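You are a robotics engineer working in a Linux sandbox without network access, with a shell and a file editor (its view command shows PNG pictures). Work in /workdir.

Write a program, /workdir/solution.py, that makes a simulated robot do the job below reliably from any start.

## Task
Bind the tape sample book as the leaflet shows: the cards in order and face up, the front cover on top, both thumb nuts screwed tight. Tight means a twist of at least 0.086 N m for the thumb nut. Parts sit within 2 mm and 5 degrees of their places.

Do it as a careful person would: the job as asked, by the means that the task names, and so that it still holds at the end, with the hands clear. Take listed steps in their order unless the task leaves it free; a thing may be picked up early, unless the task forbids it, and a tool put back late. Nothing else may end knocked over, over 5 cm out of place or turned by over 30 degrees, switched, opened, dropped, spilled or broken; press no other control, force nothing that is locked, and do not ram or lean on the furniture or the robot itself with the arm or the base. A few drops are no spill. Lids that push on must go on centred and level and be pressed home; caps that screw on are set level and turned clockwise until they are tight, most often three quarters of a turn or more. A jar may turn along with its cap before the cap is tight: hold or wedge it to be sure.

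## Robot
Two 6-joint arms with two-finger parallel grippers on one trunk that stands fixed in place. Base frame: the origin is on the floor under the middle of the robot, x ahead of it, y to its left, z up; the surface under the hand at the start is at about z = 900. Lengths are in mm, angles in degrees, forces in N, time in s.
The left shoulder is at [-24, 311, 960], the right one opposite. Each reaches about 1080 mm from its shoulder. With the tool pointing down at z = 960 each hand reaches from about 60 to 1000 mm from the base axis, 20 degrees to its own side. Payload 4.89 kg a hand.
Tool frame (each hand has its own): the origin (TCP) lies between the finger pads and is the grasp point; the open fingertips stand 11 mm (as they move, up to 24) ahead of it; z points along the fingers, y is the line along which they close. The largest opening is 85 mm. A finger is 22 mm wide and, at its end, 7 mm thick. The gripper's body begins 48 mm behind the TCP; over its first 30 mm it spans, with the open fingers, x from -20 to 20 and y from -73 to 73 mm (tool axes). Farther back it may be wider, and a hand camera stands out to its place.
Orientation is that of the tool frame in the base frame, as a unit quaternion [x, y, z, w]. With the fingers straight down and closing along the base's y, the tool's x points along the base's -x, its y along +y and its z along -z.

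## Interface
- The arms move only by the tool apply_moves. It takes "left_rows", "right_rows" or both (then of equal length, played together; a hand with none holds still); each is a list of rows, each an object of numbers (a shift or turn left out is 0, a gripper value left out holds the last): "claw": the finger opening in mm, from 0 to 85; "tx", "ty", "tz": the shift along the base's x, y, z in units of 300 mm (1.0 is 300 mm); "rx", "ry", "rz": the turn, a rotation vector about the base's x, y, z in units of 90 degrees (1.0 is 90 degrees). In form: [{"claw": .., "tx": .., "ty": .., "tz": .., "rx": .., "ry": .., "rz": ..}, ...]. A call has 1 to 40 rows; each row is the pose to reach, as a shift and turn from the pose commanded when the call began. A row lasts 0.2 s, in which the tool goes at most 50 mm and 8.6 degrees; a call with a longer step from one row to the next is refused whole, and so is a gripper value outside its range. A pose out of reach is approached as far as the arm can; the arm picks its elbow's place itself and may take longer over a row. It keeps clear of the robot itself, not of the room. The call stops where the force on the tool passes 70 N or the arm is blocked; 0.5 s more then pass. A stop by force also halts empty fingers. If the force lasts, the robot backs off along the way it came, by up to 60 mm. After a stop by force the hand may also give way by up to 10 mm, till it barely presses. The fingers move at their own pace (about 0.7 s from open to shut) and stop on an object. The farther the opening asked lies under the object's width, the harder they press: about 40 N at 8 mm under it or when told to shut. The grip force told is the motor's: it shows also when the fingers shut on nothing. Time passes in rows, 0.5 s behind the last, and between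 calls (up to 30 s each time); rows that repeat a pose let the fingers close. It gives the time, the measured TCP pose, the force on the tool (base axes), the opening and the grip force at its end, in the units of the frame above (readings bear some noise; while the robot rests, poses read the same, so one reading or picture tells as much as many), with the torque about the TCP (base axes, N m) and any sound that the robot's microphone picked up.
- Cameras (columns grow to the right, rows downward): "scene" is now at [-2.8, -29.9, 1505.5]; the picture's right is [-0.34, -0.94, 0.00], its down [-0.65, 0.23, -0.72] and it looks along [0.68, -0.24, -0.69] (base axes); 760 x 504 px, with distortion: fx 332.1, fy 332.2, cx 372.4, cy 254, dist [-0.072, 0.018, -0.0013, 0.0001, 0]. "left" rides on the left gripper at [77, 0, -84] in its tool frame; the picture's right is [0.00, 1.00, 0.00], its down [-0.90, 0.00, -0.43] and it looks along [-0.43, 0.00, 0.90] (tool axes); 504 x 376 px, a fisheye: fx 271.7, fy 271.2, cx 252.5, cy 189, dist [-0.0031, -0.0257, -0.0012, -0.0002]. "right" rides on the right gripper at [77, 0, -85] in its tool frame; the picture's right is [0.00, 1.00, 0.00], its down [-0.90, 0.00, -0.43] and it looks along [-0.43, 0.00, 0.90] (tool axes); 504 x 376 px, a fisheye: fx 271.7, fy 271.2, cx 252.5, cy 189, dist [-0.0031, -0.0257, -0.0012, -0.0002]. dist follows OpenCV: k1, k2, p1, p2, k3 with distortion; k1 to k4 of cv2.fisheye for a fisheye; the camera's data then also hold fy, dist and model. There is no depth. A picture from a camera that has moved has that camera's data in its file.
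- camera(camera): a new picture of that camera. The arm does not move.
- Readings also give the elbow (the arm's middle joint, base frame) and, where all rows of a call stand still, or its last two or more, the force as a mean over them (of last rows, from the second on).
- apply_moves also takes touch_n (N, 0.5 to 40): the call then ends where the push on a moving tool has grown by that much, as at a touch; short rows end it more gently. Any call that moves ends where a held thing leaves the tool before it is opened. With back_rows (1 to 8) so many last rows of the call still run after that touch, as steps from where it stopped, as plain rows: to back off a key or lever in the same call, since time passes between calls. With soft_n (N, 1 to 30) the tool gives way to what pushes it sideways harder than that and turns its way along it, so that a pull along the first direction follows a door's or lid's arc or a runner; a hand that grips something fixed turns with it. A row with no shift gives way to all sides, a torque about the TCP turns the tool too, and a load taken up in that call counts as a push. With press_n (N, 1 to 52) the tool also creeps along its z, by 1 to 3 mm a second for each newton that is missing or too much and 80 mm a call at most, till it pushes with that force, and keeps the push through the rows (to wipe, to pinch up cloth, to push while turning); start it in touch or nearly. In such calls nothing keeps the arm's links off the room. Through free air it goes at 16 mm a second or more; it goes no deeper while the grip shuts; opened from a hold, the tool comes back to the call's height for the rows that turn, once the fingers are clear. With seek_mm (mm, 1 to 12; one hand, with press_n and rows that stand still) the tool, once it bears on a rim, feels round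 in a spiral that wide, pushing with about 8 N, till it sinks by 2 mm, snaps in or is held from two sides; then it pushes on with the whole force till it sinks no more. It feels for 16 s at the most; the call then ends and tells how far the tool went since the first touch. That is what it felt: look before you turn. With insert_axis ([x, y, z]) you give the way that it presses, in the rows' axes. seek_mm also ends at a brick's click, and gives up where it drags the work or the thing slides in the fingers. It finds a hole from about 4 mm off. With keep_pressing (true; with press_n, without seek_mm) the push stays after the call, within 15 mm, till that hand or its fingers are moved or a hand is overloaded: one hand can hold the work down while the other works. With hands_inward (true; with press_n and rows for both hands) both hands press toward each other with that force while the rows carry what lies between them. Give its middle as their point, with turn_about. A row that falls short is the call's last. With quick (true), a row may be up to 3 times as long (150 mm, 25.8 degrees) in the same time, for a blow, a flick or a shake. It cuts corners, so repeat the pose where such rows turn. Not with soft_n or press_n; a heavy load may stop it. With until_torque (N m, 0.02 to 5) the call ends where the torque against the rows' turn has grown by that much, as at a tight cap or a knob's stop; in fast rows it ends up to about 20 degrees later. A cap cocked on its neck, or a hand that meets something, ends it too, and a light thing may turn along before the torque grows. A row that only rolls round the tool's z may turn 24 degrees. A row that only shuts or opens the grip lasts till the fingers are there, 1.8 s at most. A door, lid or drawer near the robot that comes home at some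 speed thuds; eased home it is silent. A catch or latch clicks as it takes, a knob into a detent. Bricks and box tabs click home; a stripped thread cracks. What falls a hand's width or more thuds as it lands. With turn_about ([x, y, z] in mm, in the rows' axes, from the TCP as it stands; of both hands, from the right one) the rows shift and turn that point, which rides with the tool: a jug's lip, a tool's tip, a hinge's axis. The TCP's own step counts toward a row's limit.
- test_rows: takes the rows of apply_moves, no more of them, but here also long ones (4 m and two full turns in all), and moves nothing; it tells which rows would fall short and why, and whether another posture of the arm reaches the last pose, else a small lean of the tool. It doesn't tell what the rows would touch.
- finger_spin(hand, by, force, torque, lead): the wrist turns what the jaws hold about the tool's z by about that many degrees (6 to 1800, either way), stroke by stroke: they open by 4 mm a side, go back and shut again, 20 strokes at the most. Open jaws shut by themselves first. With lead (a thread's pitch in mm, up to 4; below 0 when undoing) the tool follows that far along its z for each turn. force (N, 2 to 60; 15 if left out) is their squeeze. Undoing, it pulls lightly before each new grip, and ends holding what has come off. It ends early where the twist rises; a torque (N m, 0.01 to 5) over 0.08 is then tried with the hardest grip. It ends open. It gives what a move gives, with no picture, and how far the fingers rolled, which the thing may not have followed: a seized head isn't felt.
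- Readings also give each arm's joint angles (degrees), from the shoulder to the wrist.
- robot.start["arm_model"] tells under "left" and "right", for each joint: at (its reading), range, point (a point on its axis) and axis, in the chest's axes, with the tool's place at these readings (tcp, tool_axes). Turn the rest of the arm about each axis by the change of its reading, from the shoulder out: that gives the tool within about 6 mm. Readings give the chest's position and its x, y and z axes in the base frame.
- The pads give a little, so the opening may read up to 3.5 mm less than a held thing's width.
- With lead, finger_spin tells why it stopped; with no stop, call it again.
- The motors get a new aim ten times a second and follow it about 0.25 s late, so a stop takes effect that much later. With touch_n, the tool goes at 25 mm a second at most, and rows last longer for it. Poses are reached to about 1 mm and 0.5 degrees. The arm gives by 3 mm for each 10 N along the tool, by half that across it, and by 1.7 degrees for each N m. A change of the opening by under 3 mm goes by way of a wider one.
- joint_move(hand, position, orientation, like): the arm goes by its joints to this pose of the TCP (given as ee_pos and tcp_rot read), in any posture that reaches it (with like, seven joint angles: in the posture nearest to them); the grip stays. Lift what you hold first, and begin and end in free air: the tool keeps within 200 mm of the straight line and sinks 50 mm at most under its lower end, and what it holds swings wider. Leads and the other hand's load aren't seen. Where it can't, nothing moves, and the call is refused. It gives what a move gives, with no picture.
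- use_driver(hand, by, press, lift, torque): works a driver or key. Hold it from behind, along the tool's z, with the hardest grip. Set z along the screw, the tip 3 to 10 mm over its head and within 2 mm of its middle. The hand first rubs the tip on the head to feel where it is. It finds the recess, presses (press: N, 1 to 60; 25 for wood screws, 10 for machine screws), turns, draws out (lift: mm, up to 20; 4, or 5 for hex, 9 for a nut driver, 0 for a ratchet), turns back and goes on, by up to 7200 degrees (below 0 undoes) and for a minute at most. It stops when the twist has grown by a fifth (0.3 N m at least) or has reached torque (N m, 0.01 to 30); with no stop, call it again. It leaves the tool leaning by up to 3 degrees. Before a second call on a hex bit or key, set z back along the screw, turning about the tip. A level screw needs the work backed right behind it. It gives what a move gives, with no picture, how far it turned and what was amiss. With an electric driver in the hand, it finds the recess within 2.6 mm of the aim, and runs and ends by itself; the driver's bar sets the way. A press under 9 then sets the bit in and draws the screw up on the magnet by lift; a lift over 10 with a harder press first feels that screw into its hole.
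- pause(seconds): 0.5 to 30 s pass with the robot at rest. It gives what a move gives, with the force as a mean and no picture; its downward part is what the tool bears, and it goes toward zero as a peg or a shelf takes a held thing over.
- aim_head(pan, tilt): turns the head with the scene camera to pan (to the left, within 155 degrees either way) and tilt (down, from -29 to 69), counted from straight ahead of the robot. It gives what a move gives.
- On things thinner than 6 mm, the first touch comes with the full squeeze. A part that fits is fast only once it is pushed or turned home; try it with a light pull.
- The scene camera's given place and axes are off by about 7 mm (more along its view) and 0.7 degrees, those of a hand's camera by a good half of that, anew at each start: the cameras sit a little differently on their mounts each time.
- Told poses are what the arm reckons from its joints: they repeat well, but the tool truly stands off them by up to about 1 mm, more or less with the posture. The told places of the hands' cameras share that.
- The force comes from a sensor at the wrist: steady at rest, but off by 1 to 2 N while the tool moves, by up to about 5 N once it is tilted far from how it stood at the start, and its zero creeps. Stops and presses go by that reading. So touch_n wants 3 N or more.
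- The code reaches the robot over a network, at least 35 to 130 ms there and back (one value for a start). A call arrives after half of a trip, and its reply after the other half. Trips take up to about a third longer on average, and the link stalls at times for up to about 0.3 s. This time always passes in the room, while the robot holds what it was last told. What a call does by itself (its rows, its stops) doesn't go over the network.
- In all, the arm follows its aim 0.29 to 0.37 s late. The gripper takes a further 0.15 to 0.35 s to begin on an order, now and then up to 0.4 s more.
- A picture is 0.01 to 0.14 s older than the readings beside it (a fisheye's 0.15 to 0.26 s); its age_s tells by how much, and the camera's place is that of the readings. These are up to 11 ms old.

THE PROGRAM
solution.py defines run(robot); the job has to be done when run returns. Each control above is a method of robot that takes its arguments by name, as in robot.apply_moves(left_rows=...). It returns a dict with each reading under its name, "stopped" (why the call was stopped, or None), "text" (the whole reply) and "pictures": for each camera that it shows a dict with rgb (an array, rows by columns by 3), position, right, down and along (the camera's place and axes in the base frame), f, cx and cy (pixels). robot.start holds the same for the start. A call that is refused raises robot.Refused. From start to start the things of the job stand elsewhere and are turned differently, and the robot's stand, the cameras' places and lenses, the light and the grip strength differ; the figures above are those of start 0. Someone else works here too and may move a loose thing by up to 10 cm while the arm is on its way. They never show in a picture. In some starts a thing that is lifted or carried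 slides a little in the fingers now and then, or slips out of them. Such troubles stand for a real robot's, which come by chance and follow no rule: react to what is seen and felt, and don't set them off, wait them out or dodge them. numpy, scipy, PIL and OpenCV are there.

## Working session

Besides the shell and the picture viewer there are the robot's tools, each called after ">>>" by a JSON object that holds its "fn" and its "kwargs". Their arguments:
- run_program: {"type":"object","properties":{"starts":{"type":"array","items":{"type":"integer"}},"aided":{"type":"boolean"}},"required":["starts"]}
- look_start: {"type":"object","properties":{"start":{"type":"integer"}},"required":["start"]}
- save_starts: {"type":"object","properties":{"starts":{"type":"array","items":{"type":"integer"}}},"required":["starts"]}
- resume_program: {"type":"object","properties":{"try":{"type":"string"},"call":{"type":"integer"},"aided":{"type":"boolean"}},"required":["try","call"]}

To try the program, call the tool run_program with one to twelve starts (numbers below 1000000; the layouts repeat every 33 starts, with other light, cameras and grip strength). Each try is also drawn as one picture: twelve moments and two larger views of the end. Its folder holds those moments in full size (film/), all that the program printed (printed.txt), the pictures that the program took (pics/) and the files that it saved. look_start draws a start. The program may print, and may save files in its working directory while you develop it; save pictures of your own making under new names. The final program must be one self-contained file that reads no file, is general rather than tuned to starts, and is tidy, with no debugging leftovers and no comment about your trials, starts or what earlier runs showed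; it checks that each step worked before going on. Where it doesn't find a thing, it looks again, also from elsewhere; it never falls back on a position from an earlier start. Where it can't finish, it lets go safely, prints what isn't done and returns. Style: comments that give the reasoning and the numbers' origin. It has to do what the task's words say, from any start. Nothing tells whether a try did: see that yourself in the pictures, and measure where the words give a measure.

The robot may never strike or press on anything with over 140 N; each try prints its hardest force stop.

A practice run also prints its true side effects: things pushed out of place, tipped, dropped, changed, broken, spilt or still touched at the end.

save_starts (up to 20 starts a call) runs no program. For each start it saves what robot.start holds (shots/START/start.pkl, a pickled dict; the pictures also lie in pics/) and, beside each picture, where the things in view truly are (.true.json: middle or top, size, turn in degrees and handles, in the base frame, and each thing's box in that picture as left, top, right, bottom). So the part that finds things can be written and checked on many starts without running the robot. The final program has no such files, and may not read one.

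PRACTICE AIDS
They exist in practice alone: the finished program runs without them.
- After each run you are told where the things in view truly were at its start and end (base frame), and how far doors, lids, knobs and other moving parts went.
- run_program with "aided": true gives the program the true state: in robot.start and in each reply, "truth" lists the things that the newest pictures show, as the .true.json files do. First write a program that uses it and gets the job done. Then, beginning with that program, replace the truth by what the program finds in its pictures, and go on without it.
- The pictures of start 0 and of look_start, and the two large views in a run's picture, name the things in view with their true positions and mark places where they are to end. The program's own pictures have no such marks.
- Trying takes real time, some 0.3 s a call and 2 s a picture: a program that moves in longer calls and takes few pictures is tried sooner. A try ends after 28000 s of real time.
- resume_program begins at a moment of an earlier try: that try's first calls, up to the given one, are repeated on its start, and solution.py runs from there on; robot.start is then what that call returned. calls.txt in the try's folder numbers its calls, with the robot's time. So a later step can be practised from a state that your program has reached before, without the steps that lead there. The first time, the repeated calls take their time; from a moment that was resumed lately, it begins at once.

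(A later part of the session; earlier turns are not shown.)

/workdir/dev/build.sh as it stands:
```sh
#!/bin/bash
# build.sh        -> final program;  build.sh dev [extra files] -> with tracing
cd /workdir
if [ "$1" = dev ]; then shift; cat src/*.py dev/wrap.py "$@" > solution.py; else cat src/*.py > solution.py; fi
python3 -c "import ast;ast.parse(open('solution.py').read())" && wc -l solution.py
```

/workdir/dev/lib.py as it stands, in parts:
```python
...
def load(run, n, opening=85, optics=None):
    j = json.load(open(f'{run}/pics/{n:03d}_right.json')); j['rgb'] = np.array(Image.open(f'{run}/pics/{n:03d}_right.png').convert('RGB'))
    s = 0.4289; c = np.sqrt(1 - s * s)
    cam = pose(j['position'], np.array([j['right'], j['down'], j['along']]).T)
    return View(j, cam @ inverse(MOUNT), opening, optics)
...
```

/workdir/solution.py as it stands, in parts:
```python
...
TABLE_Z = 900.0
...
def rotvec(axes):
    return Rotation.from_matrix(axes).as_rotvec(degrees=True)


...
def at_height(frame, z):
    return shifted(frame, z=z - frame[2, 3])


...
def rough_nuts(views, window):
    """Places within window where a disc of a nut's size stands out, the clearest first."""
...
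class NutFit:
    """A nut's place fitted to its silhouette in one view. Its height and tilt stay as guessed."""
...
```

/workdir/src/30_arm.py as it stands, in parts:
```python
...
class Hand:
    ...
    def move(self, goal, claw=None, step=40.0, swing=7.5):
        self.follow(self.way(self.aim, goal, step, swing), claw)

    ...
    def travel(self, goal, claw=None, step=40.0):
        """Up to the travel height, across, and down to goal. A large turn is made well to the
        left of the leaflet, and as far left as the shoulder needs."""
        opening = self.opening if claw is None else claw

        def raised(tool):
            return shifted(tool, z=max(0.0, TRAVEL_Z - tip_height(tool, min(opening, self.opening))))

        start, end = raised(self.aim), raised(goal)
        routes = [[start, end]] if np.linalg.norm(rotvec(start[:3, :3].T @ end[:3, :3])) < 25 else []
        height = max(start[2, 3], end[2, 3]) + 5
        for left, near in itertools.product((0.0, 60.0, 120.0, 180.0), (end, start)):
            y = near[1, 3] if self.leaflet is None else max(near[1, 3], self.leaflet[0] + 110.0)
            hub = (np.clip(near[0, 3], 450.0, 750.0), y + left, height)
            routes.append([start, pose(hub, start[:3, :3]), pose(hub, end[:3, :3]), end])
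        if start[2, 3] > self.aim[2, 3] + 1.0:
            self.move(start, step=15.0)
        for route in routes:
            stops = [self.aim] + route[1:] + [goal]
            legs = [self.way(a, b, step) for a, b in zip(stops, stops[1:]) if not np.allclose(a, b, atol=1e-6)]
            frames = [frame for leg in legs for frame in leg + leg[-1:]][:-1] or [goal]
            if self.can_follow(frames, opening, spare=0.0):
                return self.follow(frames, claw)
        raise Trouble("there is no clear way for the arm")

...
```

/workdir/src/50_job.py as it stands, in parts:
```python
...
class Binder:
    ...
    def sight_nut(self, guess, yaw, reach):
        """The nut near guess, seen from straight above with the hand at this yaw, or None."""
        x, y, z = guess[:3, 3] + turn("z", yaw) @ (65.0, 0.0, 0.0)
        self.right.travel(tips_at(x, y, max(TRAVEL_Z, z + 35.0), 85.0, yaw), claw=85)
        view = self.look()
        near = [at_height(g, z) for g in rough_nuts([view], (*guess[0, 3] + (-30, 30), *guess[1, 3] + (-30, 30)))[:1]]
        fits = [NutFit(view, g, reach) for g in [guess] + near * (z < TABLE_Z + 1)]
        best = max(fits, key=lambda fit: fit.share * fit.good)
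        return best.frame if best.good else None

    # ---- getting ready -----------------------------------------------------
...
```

```bash
cd /workdir; python3 - <<'E'
p='src/50_job.py'; s=open(p).read()
s=s.replace('''        near = [at_height(g, z) for g in rough_nuts([view], (*guess[0, 3] + (-30, 30), *guess[1, 3] + (-30, 30)))[:1]]
        fits = [NutFit(view, g, reach) for g in [guess] + near * (z < TABLE_Z + 1)]
        best = max(fits, key=lambda fit: fit.share * fit.good)
        return best.frame if best.good else None
''','''        fit = NutFit(view, guess, reach)
        return fit.frame if fit.good else None
''')
open(p,'w').write(s)
p='src/30_arm.py'; s=open(p).read()
s=s.replace('''        opening = self.opening if claw is None else claw

''','''        opening = self.opening if claw is None else claw
        swing = np.linalg.norm(rotvec(self.aim[:3, :3].T @ goal[:3, :3]))
        if np.linalg.norm((goal - self.aim)[:2, 3]) < 4.0 and swing < 4.0:
            return self.move(goal, claw, step=15.0)

''')
s=s.replace("if np.linalg.norm(rotvec(start[:3, :3].T @ end[:3, :3])) < 25 else []","if swing < 25 else []")
open(p,'w').write(s)
E
cat > dev/mkresume.sh <<'E'
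#!/bin/bash
# mkresume.sh RUN STATE_CALL [extra]: build a solution.py that goes on from the saved state
cat > /tmp/resume.py <<X

def _prepare(self):
    S = pickle.load(open('/workdir/runs/$1/state_$2.pkl', 'rb'))
    self.right.leaflet = S.pop('leaflet'); self.__dict__.update(S)
    self.optics.error, self.optics.wood = pickle.load(open('/workdir/runs/$1/optics.pkl', 'rb'))
    pickle.dump((self.optics.error, self.optics.wood), open('optics.pkl', 'wb'))
    return True
Binder.prepare = _prepare
_bind = Binder.bind
Binder.bind = lambda self, name: name not in self.loose or _bind(self, name)
X
shift; shift
/workdir/dev/build.sh dev /tmp/resume.py "$@"
E
chmod +x dev/mkresume.sh; ls runs/018_start0/; tail -8 runs/018_start0/calls.txt; dev/mkresume.sh 018_start0 186
```

```text
calls.txt
film
film.png
log.txt
optics.pkl
pics
printed.txt
solution.py
state_106.pkl
state_127.pkl
state_147.pkl
state_167.pkl
state_18.pkl
state_187.pkl
state_40.pkl
state_62.pkl
state_84.pkl
views.pkl
184 269.3 s apply_moves
185 270.8 s apply_moves
186 271.8 s apply_moves
187 271.9 s camera
188 273.1 s apply_moves
189 273.1 s camera
190 274.9 s apply_moves
191 275.0 s camera
1483 solution.py
```

```bash
cd /workdir; dev/mkresume.sh 018_start0 187
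```

```text
1483 solution.py
```

>>> {"fn": "resume_program", "kwargs": {"try": "018_start0", "call": 186, "aided": true}}

```text
start 0: the program ran to its end; ended at 1381 s after 347 calls; force stops 0; side effects: none; picture: runs/019_start0/film.png
truly, at the start (base frame, mm): back cover middle [640.0, -270.0, 918.0], turned 180.0 degrees; red swatch card middle [472.0, -224.0, 915.0], turned 179.0 degrees; orange swatch card middle [813.0, -302.0, 915.0], turned 168.0 degrees; yellow swatch card middle [468.0, -400.0, 915.0], turned 179.0 degrees; green swatch card middle [850.0, -130.0, 915.0], turned 168.0 degrees; blue swatch card middle [474.0, -136.0, 915.0], turned 179.0 degrees; purple swatch card middle [794.0, -388.0, 915.0], turned 168.0 degrees; pink swatch card middle [470.0, -312.0, 915.0], turned 179.0 degrees; front cover middle [831.0, -219.0, 916.0], turned 168.0 degrees; thumb nut middle [598.0, -206.0, 906.0], turned 157.0 degrees; thumb nut middle [676.0, -137.0, 906.0], turned 100.0 degrees; sample book leaflet middle [638.0, -548.0, 1033.0], turned -180.0 degrees; card rest middle [471.0, -269.0, 907.0], turned 179.0 degrees; card rest middle [822.0, -259.0, 907.0], turned 168.0 degrees; top drawer middle [550.0, -275.0, 779.0], slid to 0.0 (shut 0.0, open 475.0)
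truly, at the end (base frame, mm): back cover middle [621.0, -264.0, 918.0], turned 140.0 degrees; red swatch card middle [623.0, -261.0, 905.0], turned 140.0 degrees; orange swatch card middle [623.0, -261.0, 908.0], turned 140.0 degrees; yellow swatch card middle [623.0, -261.0, 911.0], turned 140.0 degrees; green swatch card middle [623.0, -261.0, 914.0], turned 140.0 degrees; blue swatch card middle [623.0, -261.0, 917.0], turned 141.0 degrees; purple swatch card middle [624.0, -262.0, 920.0], turned 140.0 degrees; pink swatch card middle [623.0, -261.0, 923.0], turned 140.0 degrees; front cover middle [621.0, -264.0, 927.0], turned 140.0 degrees; thumb nut middle [649.0, -309.0, 935.0], turned -167.0 degrees; thumb nut middle [572.0, -245.0, 935.0], turned 146.0 degrees; card rest middle [471.0, -269.0, 907.0], turned 179.0 degrees; top drawer middle [550.0, -275.0, 779.0], slid to 0.0 (shut 0.0, open 475.0); card rest middle [822.0, -259.0, 907.0], turned 168.0 degrees; sample book leaflet middle [638.0, -548.0, 1033.0], turned -180.0 degrees; second drawer middle [550.0, -275.0, 635.0], slid to 0.0 (shut 0.0, open 475.0)
truly, parts that move: top drawer slides from 0 (shut) to 475 (open) mm: 0 at the start, 0 to 0 on the way, 0 at the end; second drawer slides from 0 (shut) to 475 (open) mm: 0 at the start, 0 to 0 on the way, 0 at the end
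Trying again: the controller broke the call off; the robot may have moved
The nut bears a twist of 0.11 N m.
The nut bears a twist of 0.02 N m.
The nut bears a twist of 0.21 N m.
Trying again: the controller broke the call off; the robot may have moved
Trying again: the controller broke the call off; the robot may have moved
Trying again: the controller broke the call off; the robot may have moved
The nut bears a twist of 0.17 N m.
The nut bears a twist of 0.23 N m.
The book is bound and both nuts are tight.
```

```bash
cd /workdir; grep -v "Fit s\|TRUE .*swatch\|TRUE front\|TRUE card\|TRUE sample\|survey" runs/019_start0/log.txt | sed 's/ apply / /; s/<_p//' | cut -c1-185 | sed -n '7,135p'
```

```text
STEP <lambda> purple
STEP <lambda> pink
STEP <lambda> front
STEP start_nut [-50.  17.   0.]
1 t273 R move<travel<sight<sight_book [640.5, -270.0, 978.2] F [0.0, 0.3, -0.3] Mz -0.02 w 84.8 j 1.6 1.9  
2 camera look<sight<sight_book<start_nut 0
      TRUE back cover [640.0, -270.0, 918.0] -180.0 0
      TRUE thumb nut [598.0, -206.0, 906.0] 157.0 0
      TRUE thumb nut [676.0, -137.0, 906.0] 100.0 0
3 t275 R travel<sight_nut<nut_on<start_nut [755.5, -287.4, 976.9] F [-0.4, -0.2, -0.7] Mz -0.01 w 84.8 j -0.2 -0.4  
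4 camera look<sight_nut<nut_on<start_nut 1
      TRUE letter i block [1209.0, -293.0, 916.0] -173.0 0
13 t287 R travel<sight_nut<pick_nut<start_nut [662.7, -207.4, 966.3] F [0.2, -0.7, 0.0] Mz 0.01 w 84.8 j 7.3 7.4  
14 camera look<sight_nut<pick_nut<start_nut 6
15 t288 R move<travel<close_on<pick_nut [662.9, -207.6, 978.5] F [-0.7, -0.5, -0.3] Mz 0.0 w 84.8 j 7.3 7.4  
16 t290 R travel<close_on<pick_nut<start_nut [598.2, -206.2, 944.2] F [-0.2, -0.3, 0.4] Mz 0.0 w 31.6 j 8.2 8.4  
17 t292 R lower<close_on<pick_nut<start_nut [598.5, -206.4, 928.7] F [0.0, -0.5, -0.1] Mz -0.01 w 31.6 j 8.2 8.4  
18 t294 R set_claw<close_on<pick_nut<start_nut [598.5, -206.4, 928.7] F [0.2, -0.3, 0.4] Mz 0.0 w 17.6 j 8.2 8.4  
19 t296 R move<travel<seat_nut<start_nut [598.1, -206.5, 979.8] F [0.1, 0.0, 0.4] Mz 0.0 w 17.6 j 8.2 8.4  
20 t301 R travel<seat_nut<start_nut [690.5, -287.8, 996.6] F [-0.1, -0.2, 0.0] Mz -0.01 w 17.6 j -0.2 -86.9  
21 t302 R travel<seat_nut<start_nut [690.5, -287.9, 992.0] F [-0.2, 0.4, -0.3] Mz -0.01 w 17.6 j -0.2 -90.4  
22 camera look<seat_nut<start_nut 7
      TRUE thumb nut [690.0, -288.0, 969.0] -113.0 0
      Fit check_book front [ 640.37 -270.26  929.38] yaw 179.73 tilt 0.12 share 0.95 [22, 6, 47, 22]
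23 t304 R move<seat_nut<start_nut [690.5, -286.8, 969.0] F [-0.1, -0.4, -0.2] Mz 0.01 w 17.6 j -0.1 -90.3  
24 t307 R lower<seat_nut<start_nut [690.5, -287.6, 962.1] F [0.2, -0.1, 0.4] Mz -0.01 w 17.6 j -0.2 -90.3 STOP stopped in row 11 (right hand): the force on the tool changed by as much a
25 t308 R lower<seat_nut<start_nut [690.5, -287.5, 962.1] F [0.2, -0.1, 0.7] Mz -0.01 w 17.6 j -0.2 -90.3 STOP stopped in row 4 (right hand): the force on the tool changed by as much as
26 t349 R finge spin<start_nut [690.5, -287.1, 960.8] F [0.4, -0.2, -0.2] Mz -0.02 w 27.3 j -0.2 89.9  [('fingers rolled', 720.0), ('strokes', 5)]
27 t350 R move<travel<sight<sight_book [690.6, -287.0, 979.0] F [-0.1, 0.0, -0.5] Mz -0.04 w 27.3 j -0.2 89.9  
28 t355 R travel<sight<sight_book<start_nut [640.8, -269.7, 979.3] F [-0.2, -0.1, -0.1] Mz -0.01 w 85.3 j 1.7 1.9  
29 t356 R travel<sight<sight_book<start_nut [640.9, -269.7, 978.1] F [0.6, -0.2, 0.0] Mz -0.01 w 85.3 j 1.7 1.9  
30 camera look<sight<sight_book<start_nut 8
      TRUE back cover [643.0, -263.0, 918.0] 173.0 0
      TRUE thumb nut [690.0, -286.0, 938.0] -113.0 0
31 t358 R travel<sight_nut<nut_on<start_nut [756.0, -287.3, 976.4] F [-0.3, 0.1, 0.0] Mz -0.02 w 85.3 j 0.0 0.1  
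32 camera look<sight_nut<nut_on<start_nut 9
STEP start_nut [50. 17.  0.]
33 t360 R travel<sight<sight_book<start_nut [643.6, -263.8, 978.4] F [0.0, 0.0, 0.0] Mz -0.02 w 85.3 j 2.2 10.1  
34 camera look<sight<sight_book<start_nut 10
35 t361 R travel<sight_nut<nut_on<start_nut [656.7, -273.4, 977.1] F [-0.6, 0.0, -0.3] Mz 0.0 w 85.3 j 1.2 1.3  
36 camera look<sight_nut<nut_on<start_nut 11
45 t373 R travel<sight_nut<pick_nut<start_nut [740.8, -136.6, 965.3] F [0.0, -0.2, 0.3] Mz -0.03 w 85.3 j 12.2 12.1  
46 camera look<sight_nut<pick_nut<start_nut 16
47 t374 R move<travel<close_on<pick_nut [740.6, -137.0, 978.5] F [-0.1, 0.2, -0.4] Mz -0.03 w 85.3 j 12.1 12.1  
48 t376 R travel<close_on<pick_nut<start_nut [676.3, -137.4, 944.7] F [-0.2, -0.2, -0.4] Mz 0.0 w 32.4 j 13.3 13.2  
49 t378 R lower<close_on<pick_nut<start_nut [676.4, -137.3, 928.5] F [-0.1, 0.2, 0.2] Mz 0.0 w 32.4 j 13.3 13.2  
50 t380 R set_claw<close_on<pick_nut<start_nut [676.3, -137.3, 928.4] F [-0.1, 0.0, 0.0] Mz 0.0 w 17.3 j 13.3 13.2  
51 t382 R move<travel<seat_nut<start_nut [676.0, -137.4, 979.2] F [-0.3, 0.3, -0.2] Mz -0.02 w 17.3 j 13.3 13.2  
52 t386 R travel<seat_nut<start_nut [592.2, -274.2, 996.2] F [-0.3, 0.0, -0.5] Mz -0.01 w 17.3 j 1.2 -84.8  
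53 t388 R travel<seat_nut<start_nut [591.0, -273.9, 991.3] F [-0.1, -0.5, -0.2] Mz 0.0 w 17.3 j 1.2 -88.6  
54 camera look<seat_nut<start_nut 17
      TRUE thumb nut [591.0, -274.0, 969.0] -170.0 0
      Fit check_book front [ 643.45 -263.45  929.48] yaw 172.17 tilt 0.27 share 0.91 [4, 22, 42, 28]
55 t389 R move<seat_nut<start_nut [591.7, -273.6, 968.7] F [-0.2, -0.2, -0.4] Mz 0.0 w 17.3 j 1.2 -88.6  
56 t392 R lower<seat_nut<start_nut [592.2, -273.4, 962.0] F [0.0, -0.1, 0.1] Mz -0.01 w 17.3 j 1.4 -88.8 STOP stopped in row 11 (right hand): the force on the tool changed by as much as
57 t394 R lower<seat_nut<start_nut [592.2, -273.4, 962.0] F [0.7, 0.2, 0.3] Mz 0.0 w 17.3 j 1.4 -88.4 STOP stopped in row 4 (right hand): the force on the tool changed by as much as was
58 t435 R finge spin<start_nut [592.0, -273.1, 960.7] F [0.1, -0.2, -0.5] Mz -0.01 w 27.3 j 1.5 92.0  [('fingers rolled', 720.0), ('strokes', 5)]
59 t437 R move<travel<sight<sight_book [592.1, -273.1, 978.9] F [0.2, -0.3, -0.8] Mz -0.03 w 27.3 j 1.5 92.0  
60 t441 R travel<sight<sight_book<start_nut [642.9, -263.2, 979.1] F [0.4, 0.3, 0.1] Mz -0.01 w 85.3 j 2.1 9.6  
61 t442 R travel<sight<sight_book<start_nut [644.0, -263.5, 978.2] F [-0.2, -0.2, -0.2] Mz -0.02 w 85.3 j 2.1 9.6  
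62 camera look<sight<sight_book<start_nut 18
      TRUE thumb nut [691.0, -287.0, 938.0] -114.0 0
      TRUE thumb nut [592.0, -273.0, 938.0] -170.0 0
63 t444 R travel<sight_nut<nut_on<start_nut [657.1, -272.9, 977.2] F [-0.4, -0.3, -0.1] Mz 0.0 w 85.3 j 1.3 1.4  
64 camera look<sight_nut<nut_on<start_nut 19
STEP tighten [-50.  17.   0.]
65 t446 R travel<sight<sight_book<tighten [643.9, -263.6, 977.9] F [0.0, -0.2, -0.1] Mz -0.01 w 85.3 j 2.3 10.5  
66 camera look<sight<sight_book<tighten 20
67 t448 R travel<sight_nut<nut_on<tighten [756.3, -288.1, 977.1] F [-0.3, 0.0, -0.3] Mz -0.02 w 85.3 j -0.2 -0.1  
68 camera look<sight_nut<nut_on<tighten 21
69 t449 R move<travel<tighten [756.2, -288.1, 978.3] F [0.3, 0.2, 0.0] Mz -0.03 w 85.3 j -0.2 -0.1  
70 t453 R travel<tighten [691.5, -287.2, 978.3] F [0.0, -0.4, 0.2] Mz 0.0 w 32.4 j -0.1 -90.1  
71 t455 R travel<tighten [691.6, -287.1, 977.3] F [-0.5, -0.3, 0.2] Mz 0.0 w 32.4 j -0.1 -90.1  
72 t457 R lower<tighten [691.0, -287.2, 959.8] F [0.0, -0.6, 0.1] Mz -0.01 w 32.4 j -0.1 -90.1  
73 t461 L move<hold_book<tighten [504.4, -230.6, 1073.5] F [0.4, 0.3, -0.2] Mz -0.1 w 0.0 j 53.0 28.5  
74 t463 L move<hold_book<tighten [573.2, -240.9, 975.2] F [-0.1, 0.3, -0.1] Mz -0.06 w 0.0 j 49.2 24.9  
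75 t465 L move<hold_book<tighten [573.0, -240.9, 962.7] F [0.2, -0.1, 0.0] Mz -0.05 w 0.0 j 49.2 24.9  
76 t468 L lower<hold_book<tighten [573.0, -241.1, 954.4] F [0.1, 0.1, 0.6] Mz -0.07 w 0.0 j 49.2 24.9 STOP stopped in row 13 (left hand): the force on the tool changed by as much as was
77 t470 L lower<hold_book<tighten [572.9, -241.1, 954.4] F [0.3, 0.0, 0.8] Mz -0.06 w 0.0 j 49.3 24.9 STOP stopped in row 5 (left hand): the force on the tool changed by as much as was 
78 t471 L move<hold_book<tighten [572.8, -240.9, 954.3] F [0.7, 0.2, 7.5] Mz -0.05 w 0.0 j 49.1 25.0  
79 t524 R finge spin<tighten [691.0, -287.2, 958.9] F [0.0, 0.1, -0.6] Mz -0.02 w 25.9 j -0.3 90.2  [('fingers rolled', 900.0), ('strokes', 6)]
80 t529 R move<tighten [690.9, -287.6, 959.1] F [0.3, 0.2, 0.4] Mz -0.02 w 32.1 j -0.3 -50.9  
81 t531 R move<tighten [690.8, -287.5, 959.3] F [0.1, -0.3, -0.2] Mz -0.01 w 32.4 j -0.3 -90.3  
82 finger_spin spin<tighten REFUSED the controller broke the call off; the robot may have moved
PRINT Trying again: the controller broke the call off; the robot may have moved
83 t588 L move<rise<lift_left_hand<let_go [572.3, -241.2, 974.8] F [0.2, -0.3, -1.0] Mz -0.07 w 0.0 j 49.2 25.0  
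84 t590 L move<lift_left_hand<let_go [504.6, -230.0, 1072.7] F [0.4, 0.2, -1.1] Mz -0.08 w 0.0 j 52.9 28.6  
85 t594 L move<lift_left_hand<let_go [349.2, 329.4, 1179.6] F [-0.2, -0.6, -0.2] Mz -0.02 w 0.0 j -9.0 -9.1  
86 t595 R set_claw<let_go [690.5, -287.2, 959.2] F [0.5, 0.1, -0.3] Mz -0.02 w 46.4 j -0.3 8.4  
87 t596 R move<rise<let_go [690.7, -287.3, 977.3] F [0.2, -0.4, -0.2] Mz -0.03 w 46.4 j -0.3 8.4  
88 t598 R travel<sight<sight_book<tighten [644.7, -263.8, 978.0] F [0.2, 0.5, 0.2] Mz -0.01 w 85.3 j 2.2 10.9  
89 camera look<sight<sight_book<tighten 22
      TRUE thumb nut [691.0, -286.0, 935.0] -122.0 0
90 t600 R travel<sight_nut<nut_on<tighten [756.3, -287.5, 977.2] F [0.1, 0.2, -0.6] Mz -0.03 w 85.3 j -0.2 -0.4  
91 camera look<sight_nut<nut_on<tighten 23
92 t601 R move<travel<tighten [756.5, -287.6, 978.3] F [-0.4, -0.2, 0.0] Mz -0.01 w 85.3 j -0.2 -0.4  
93 t606 R travel<tighten [691.2, -286.6, 978.3] F [-0.2, 0.3, 0.1] Mz -0.01 w 31.6 j -0.1 -90.1  
94 t607 R travel<tighten [691.2, -286.4, 977.2] F [0.0, -0.1, 0.1] Mz -0.01 w 31.6 j -0.1 -90.1  
95 t609 R lower<tighten [690.7, -286.8, 959.4] F [0.7, -0.4, 0.1] Mz -0.01 w 31.6 j -0.1 -90.1  
96 t613 L move<hold_book<tighten [504.2, -230.6, 1074.2] F [-0.1, 0.4, -0.3] Mz -0.09 w 0.0 j 53.0 28.8  
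97 t615 L move<hold_book<tighten [573.4, -240.5, 975.5] F [0.3, 0.1, -0.5] Mz -0.08 w 0.0 j 49.2 25.0  
98 t617 L move<hold_book<tighten [573.5, -240.5, 963.0] F [0.5, -0.1, -0.1] Mz -0.05 w 0.0 j 49.2 25.0  
99 t620 L lower<hold_book<tighten [572.6, -240.4, 954.9] F [0.5, -0.3, 0.5] Mz -0.03 w 0.0 j 49.2 25.1 STOP stopped in row 14 (left hand): the force on the tool changed by as much as wa
100 t622 L lower<hold_book<tighten [573.5, -240.8, 955.1] F [0.1, -0.1, 0.2] Mz -0.07 w 0.0 j 49.2 25.1 STOP stopped in row 5 (left hand): the force on the tool changed by as much as wa
101 t623 L move<hold_book<tighten [573.4, -240.7, 955.0] F [0.1, 0.5, 6.7] Mz -0.06 w 0.0 j 49.2 25.0  
102 t637 R finge spin<tighten [691.5, -286.5, 959.9] F [-0.3, 0.2, 0.2] Mz -0.01 w 26.5 j 0.0 -60.2 STOP the twist at the wrist rose to the torque asked for [('fingers rolled', 20.0), (
103 t639 R move<tighten [691.1, -286.6, 958.8] F [-0.1, 0.4, 0.2] Mz -0.02 w 32.4 j -0.1 -89.9  
104 t641 R set_claw<measure_twist<tighten [690.2, -286.5, 958.9] F [-2.1, 1.5, 0.5] Mz -0.02 w 17.3 j -0.1 -89.9  
105 t642 R pause rest<measure_twist<tighten [690.3, -286.5, 958.9] F [-3.5, 0.7, 1.1] Mz 0.04 w 17.3 j -0.1 -89.9  
106 t643 R measure_twist<tighten [690.3, -286.7, 958.9] F [-2.1, 0.4, 0.2] Mz 0.1 w 17.3 j -0.1 -89.2  
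107 t644 R measure_twist<tighten [690.3, -286.8, 959.0] F [-3.2, 0.6, 0.3] Mz 0.12 w 17.3 j -0.1 -88.2  
108 t646 R measure_twist<tighten [690.4, -286.9, 958.9] F [-2.6, 0.3, 0.7] Mz 0.15 w 17.3 j -0.1 -87.5  
109 t647 R measure_twist<tighten [690.5, -286.9, 958.9] F [-3.6, 0.4, -0.2] Mz 0.16 w 17.3 j -0.1 -85.9  
110 t648 R measure_twist<tighten [690.8, -286.7, 958.8] F [-4.4, -1.1, -0.2] Mz 0.19 w 17.3 j 0.0 -85.2  
111 t650 R measure_twist<tighten [690.8, -287.1, 958.9] F [-2.7, 0.2, -0.4] Mz 0.17 w 17.3 j -0.2 -84.3  
112 t651 R measure_twist<tighten [691.0, -286.8, 958.9] F [-3.3, -0.7, -0.4] Mz 0.21 w 17.6 j -0.1 -83.1  
113 t652 R measure_twist<tighten [690.7, -287.0, 959.3] F [-1.4, -1.3, -0.1] Mz 0.22 w 17.6 j -0.1 -82.2  
114 t653 R measure_twist<tighten [691.1, -286.3, 959.2] F [-0.3, -2.2, 0.1] Mz 0.17 w 17.6 j 0.0 -80.9  
115 t655 R measure_twist<tighten [690.9, -286.5, 959.3] F [-0.5, -1.2, 0.0] Mz 0.19 w 17.6 j 0.0 -79.9  
116 t656 R measure_twist<tighten [690.7, -286.6, 959.5] F [-1.2, -1.0, -0.2] Mz 0.15 w 17.6 j 0.0 -79.0  
117 t658 R set_claw<measure_twist<tighten [690.7, -286.6, 959.5] F [0.1, 0.3, 0.3] Mz -0.03 w 32.4 j -0.1 -78.8  
PRINT The nut bears a twist of 0.11 N m.
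118 t659 L move<rise<lift_left_hand<let_go [573.4, -240.0, 970.5] F [0.4, -0.2, -1.1] Mz -0.07 w 0.0 j 49.2 25.0  
119 t661 L move<lift_left_hand<let_go<tighten [505.2, -229.6, 1069.0] F [0.2, -0.3, -1.0] Mz -0.07 w 0.0 j 52.9 28.7  
120 t665 L move<lift_left_hand<let_go<tighten [350.0, 329.6, 1179.9] F [-0.1, -0.5, -0.3] Mz -0.02 w 0.0 j -8.9 -8.5  
121 t666 R set_claw<let_go<tighten [690.8, -286.6, 959.4] F [-0.2, 0.1, -0.3] Mz 0.0 w 46.4 j -0.1 -78.8  
122 t668 R move<rise<let_go<tighten [690.8, -286.8, 976.8] F [0.2, -0.5, -0.6] Mz -0.03 w 46.4 j -0.1 -78.8  
123 t672 R travel<sight<sight_book<tighten [645.0, -263.2, 978.7] F [-0.2, -0.2, -0.1] Mz -0.01 w 85.3 j 2.3 10.8  
124 camera look<sight<sight_book<tighten 24
```

```bash
cd /workdir; ls -l --time-style=full-iso runs/018_start0/solution.py runs/018_start0/film.png runs/019_start0/solution.py runs/019_start0/state_*.pkl runs/019_start0/film.png | awk '{print $7,$9}'; grep "spin\|REFUSED\|TRUE back\|TRUE thumb\|PRINT\|STEP" runs/019_start0/log.txt | sed -n '18,80p' | cut -c1-210; grep -h "spin" -A1 runs/01[34]_start0/log.txt | grep -v "^--" | cut -c1-200 | head -24
```

```text
00:00:00.000000000 runs/018_start0/film.png
14:24:37.594975090 runs/018_start0/solution.py
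00:00:00.000000000 runs/019_start0/film.png
15:02:51.627442995 runs/019_start0/solution.py
15:09:06.295765193 runs/019_start0/state_0.pkl
16:00:41.973004807 runs/019_start0/state_202.pkl
15:12:48.166995129 runs/019_start0/state_32.pkl
16:49:23.272266384 runs/019_start0/state_346.pkl
15:15:58.866531982 runs/019_start0/state_64.pkl
STEP start_nut [50. 17.  0.]
      TRUE thumb nut [591.0, -274.0, 969.0] -170.0 0
58 t435 R finge spin<start_nut<_p [592.0, -273.1, 960.7] F [0.1, -0.2, -0.5] Mz -0.01 w 27.3 j 1.5 92.0  [('fingers rolled', 720.0), ('strokes', 5)]
      TRUE thumb nut [691.0, -287.0, 938.0] -114.0 0
      TRUE thumb nut [592.0, -273.0, 938.0] -170.0 0
STEP tighten [-50.  17.   0.]
79 t524 R finge spin<tighten<_p [691.0, -287.2, 958.9] F [0.0, 0.1, -0.6] Mz -0.02 w 25.9 j -0.3 90.2  [('fingers rolled', 900.0), ('strokes', 6)]
82 finger_spin spin<tighten<_p REFUSED the controller broke the call off; the robot may have moved
PRINT Trying again: the controller broke the call off; the robot may have moved
      TRUE thumb nut [691.0, -286.0, 935.0] -122.0 0
102 t637 R finge spin<tighten<_p [691.5, -286.5, 959.9] F [-0.3, 0.2, 0.2] Mz -0.01 w 26.5 j 0.0 -60.2 STOP the twist at the wrist rose to the torque asked for [('fingers rolled', 20.0), ('strokes', 2)]
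PRINT The nut bears a twist of 0.11 N m.
      TRUE back cover [644.0, -264.0, 918.0] 170.0 0
      TRUE thumb nut [690.0, -289.0, 935.0] -126.0 0
137 t731 R finge spin<tighten<_p [686.4, -293.8, 956.1] F [0.1, -0.3, 0.2] Mz 0.0 w 0.0 j -0.6 -21.7 STOP the grip shut on nothing [('fingers rolled', 155.0), ('strokes', 3)]
PRINT The nut bears a twist of 0.02 N m.
      TRUE back cover [625.0, -272.0, 918.0] 155.0 0
      TRUE thumb nut [664.0, -308.0, 935.0] -150.0 0
      TRUE thumb nut [573.0, -266.0, 938.0] 169.0 0
182 t848 R finge spin<tighten<_p [659.3, -315.0, 959.3] F [-0.2, 0.2, -0.1] Mz -0.02 w 27.3 j -2.9 -5.3 STOP the twist at the wrist rose to the torque asked for [('fingers rolled', 242.0), ('strokes', 5)]
PRINT The nut bears a twist of 0.21 N m.
STEP tighten [50. 17.  0.]
      TRUE thumb nut [662.0, -312.0, 935.0] -154.0 0
      TRUE thumb nut [573.0, -267.0, 938.0] 167.0 0
219 finger_spin spin<tighten<_p REFUSED the controller broke the call off; the robot may have moved
PRINT Trying again: the controller broke the call off; the robot may have moved
      TRUE back cover [624.0, -271.0, 918.0] 151.0 0
      TRUE thumb nut [659.0, -311.0, 935.0] -157.0 0
      TRUE thumb nut [572.0, -262.0, 936.0] -66.0 0
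241 finger_spin spin<tighten<_p REFUSED the controller broke the call off; the robot may have moved
PRINT Trying again: the controller broke the call off; the robot may have moved
      TRUE thumb nut [657.0, -310.0, 935.0] -158.0 0
      TRUE thumb nut [571.0, -259.0, 936.0] 1.0 0
263 finger_spin spin<tighten<_p REFUSED the controller broke the call off; the robot may have moved
PRINT Trying again: the controller broke the call off; the robot may have moved
      TRUE back cover [621.0, -268.0, 918.0] 148.0 0
      TRUE thumb nut [655.0, -309.0, 935.0] -159.0 0
      TRUE thumb nut [570.0, -256.0, 935.0] 67.0 0
285 t1238 R finge spin<tighten<_p [570.2, -253.6, 958.9] F [0.2, -0.1, 0.5] Mz -0.04 w 26.5 j 3.5 100.3 STOP the twist at the wrist rose to the torque asked for [('fingers rolled', 198.0), ('strokes', 5)]
PRINT The nut bears a twist of 0.17 N m.
      TRUE back cover [621.0, -266.0, 918.0] 145.0 0
      TRUE thumb nut [653.0, -308.0, 935.0] -162.0 0
      TRUE thumb nut [571.0, -251.0, 935.0] 162.0 0
324 t1342 R finge spin<tighten<_p [572.6, -247.6, 959.3] F [0.2, -0.3, 0.2] Mz -0.07 w 26.5 j 4.5 122.7 STOP the twist at the wrist rose to the torque asked for [('fingers rolled', 221.0), ('strokes', 4)]
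PRINT The nut bears a twist of 0.23 N m.
PRINT The book is bound and both nuts are tight.
spin t389 [688.9, -286.6, 954.9] tip 930.7 F [0.1, -0.7, -0.3] Mz 0.02 w 26.5 0.1 j6 19.8 t the wrist rose to the torque asked for 
, tilt: [-19.8, 43.6]
    spin [('back ', [641.0, -268.0, 918.0], 178.0, 0), ('thumb', [691.0, -287.0, 935.0], -50.0, 0)]
spin t401 [688.6, -287.0, 955.0] tip 930.6 F [0.3, -1.9, -0.3] Mz 0.08 w 26.5 0.0 j6 20.5 t the wrist rose to the torque asked for 
, tilt: [-19.8, 43.6]
    spin [('back ', [641.0, -269.0, 918.0], 177.0, 0), ('thumb', [690.0, -288.0, 935.0], -52.0, 0)]
more twist 0.720 t407 [687.8, -288.8, 955.1] tip 930.2 F [-1.1, -5.6, 0.0] Mz 0.71 w 17.6 39.6 j6 23.9  
spin t390 [690.5, -287.3, 956.5] tip 932.3 F [-0.6, -1.4, -0.7] Mz 0.09 w 26.5 0.1 j6 21.3 t the wrist rose to the torque asked for 
      61.0 3 the twist at the wrist rose to the torque asked for [0.9, 4.7, 11.0]
    spin [('back ', [641.0, -269.0, 918.0], 178.0, 0), ('thumb', [690.0, -288.0, 935.0], -92.0, 0)]
left [592.8, -251.0, 978.3] [ 595.  -249.2  985. ] [-1.0, 1.0, -0.9] [34.7, 41.7, 0.0, 68.6, 131.3, 61.9, -50.2] None
spin t417 [704.8, -320.3, 950.5] tip 923.2 F [-0.5, -0.8, -0.8] Mz 0.06 w 46.4 0.1 j6 35.0 t the wrist rose to the torque asked for 
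      0.0 2 the twist at the wrist rose to the torque asked for [2.3, 6.6, 29.0]
    spin [('back ', [658.0, -286.0, 918.0], 168.0, 0), ('thumb', [703.0, -313.0, 935.0], -105.0, 0)]
```

```bash
cd /workdir; ls -l --time-style=full-iso runs/018_start0/state_*.pkl runs/018_start0/log.txt runs/005_*/solution.py runs/005_*/D.pkl runs/008_start0/solution.py runs/009_start0/solution.py runs/01[0-5]_start0/{solution.py,log.txt} 2>/dev/null | awk '{print substr($7,1,8),$9}' | sort | tr '\n' ';'; echo; grep -n -A1 -B1 REFUSED runs/019_start0/log.txt | grep -v PRINT | cut -c1-60;  grep -A2 REFUSED runs/019_start0/log.txt | grep " t[0-9]" | cut -c1-40; sed -n '267,270p;403,407p' runs/019_start0/calls.txt; cat runs/013_start0/log.txt | grep -v "^ " | tail -12 | cut -c1-170
```

```text
09:35:23 runs/005_start30/solution.py;09:35:23 runs/005_start7/solution.py;09:35:24 runs/005_start0/solution.py;09:35:25 runs/005_start24/solution.py;09:36:20 runs/005_start0/D.pkl;09:36:23 runs/005_start30/D.pkl;09:36:23 runs/005_start7/D.pkl;09:36:25 runs/005_start24/D.pkl;09:49:47 runs/008_start0/solution.py;10:06:03 runs/009_start0/solution.py;10:28:55 runs/010_start0/solution.py;11:34:24 runs/011_start0/solution.py;11:46:46 runs/011_start0/log.txt;11:55:04 runs/012_start0/solution.py;12:24:53 runs/012_start0/log.txt;12:29:58 runs/013_start0/solution.py;12:49:35 runs/013_start0/log.txt;12:52:37 runs/014_start0/solution.py;12:59:38 runs/014_start0/log.txt;13:11:20 runs/015_start0/solution.py;13:19:26 runs/015_start0/log.txt;14:25:30 runs/018_start0/state_18.pkl;14:26:30 runs/018_start0/state_40.pkl;14:27:23 runs/018_start0/state_62.pkl;14:28:14 runs/018_start0/state_84.pkl;14:29:10 runs/018_start0/state_106.pkl;14:29:59 runs/018_start0/state_127.pkl;14:30:50 runs/018_start0/state_147.pkl;14:31:39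 runs/018_start0/state_167.pkl;14:32:31 runs/018_start0/state_187.pkl;14:32:37 runs/018_start0/log.txt;
143-81 t531 R apply move<tighten<_p [690.8, -287.5, 959.3] F
144:82 finger_spin spin<tighten<_p REFUSED the controller br
--
317-218 t914 L apply move<hold_book<tighten<_p [686.7, -277.
318:219 finger_spin spin<tighten<_p REFUSED the controller b
--
354-240 t1012 L apply move<hold_book<tighten<_p [685.8, -277
355:241 finger_spin spin<tighten<_p REFUSED the controller b
--
382-262 t1104 L apply move<hold_book<tighten<_p [683.7, -277
383:263 finger_spin spin<tighten<_p REFUSED the controller b
83 t588 L apply move<rise<lift_left_hand
220 t967 L apply move<rise<lift_left_han
242 t1060 L apply move<rise<lift_left_ha
264 t1158 L apply move<rise<lift_left_ha
267 531.0 s apply_moves
268 587.6 s apply_moves
269 589.5 s apply_moves
270 593.5 s apply_moves
403 914.0 s apply_moves
404 967.4 s apply_moves
405 969.0 s apply_moves
406 973.7 s apply_moves
407 975.4 s apply_moves
fingers rolled: 1.0
strokes: 2
stopped: the twist at the wrist rose to the torque asked for [1.2, 3.4, 11.1]
more twist 0.720 t407 [687.8, -288.8, 955.1] tip 930.2 F [-1.1, -5.6, 0.0] Mz 0.71 w 17.6 39.6 j6 23.9  
more twist 1.187 t411 [687.6, -289.8, 955.1] tip 930.0 F [-2.8, -10.6, 0.3] Mz 1.17 w 17.6 39.6 j6 27.6  
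more twist 1.750 t416 [687.4, -291.1, 955.0] tip 929.7 F [-8.0, -15.7, 0.4] Mz 1.74 w 17.6 39.2 j6 31.4  
more twist 2.163 t420 [687.0, -292.4, 954.9] tip 929.5 F [-9.7, -20.5, -0.5] Mz 2.15 w 17.6 40.1 j6 35.5  
more twist -0.060 t424 [688.3, -287.5, 955.2] tip 930.6 F [-2.1, -0.2, -0.1] Mz -0.07 w 17.3 39.5 j6 45.8  
more twist -0.037 t429 [688.4, -287.3, 955.2] tip 930.6 F [0.8, -0.9, -0.4] Mz -0.04 w 17.3 40.1 j6 51.0  
more twist -0.003 t433 [688.5, -287.2, 955.2] tip 930.5 F [1.1, -0.7, -0.2] Mz 0.0 w 17.3 39.9 j6 55.7  
more twist 0.000 t437 [688.6, -287.2, 955.2] tip 930.5 F [1.5, -1.1, -0.2] Mz 0.0 w 17.3 39.5 j6 60.7  
left [593.6, -250.8, 988.9] [ 595.  -249.2  995. ] [-0.9, 0.5, -0.9] [34.7, 41.1, 0.0, 68.0, 130.4, 62.0, -49.5] None
```

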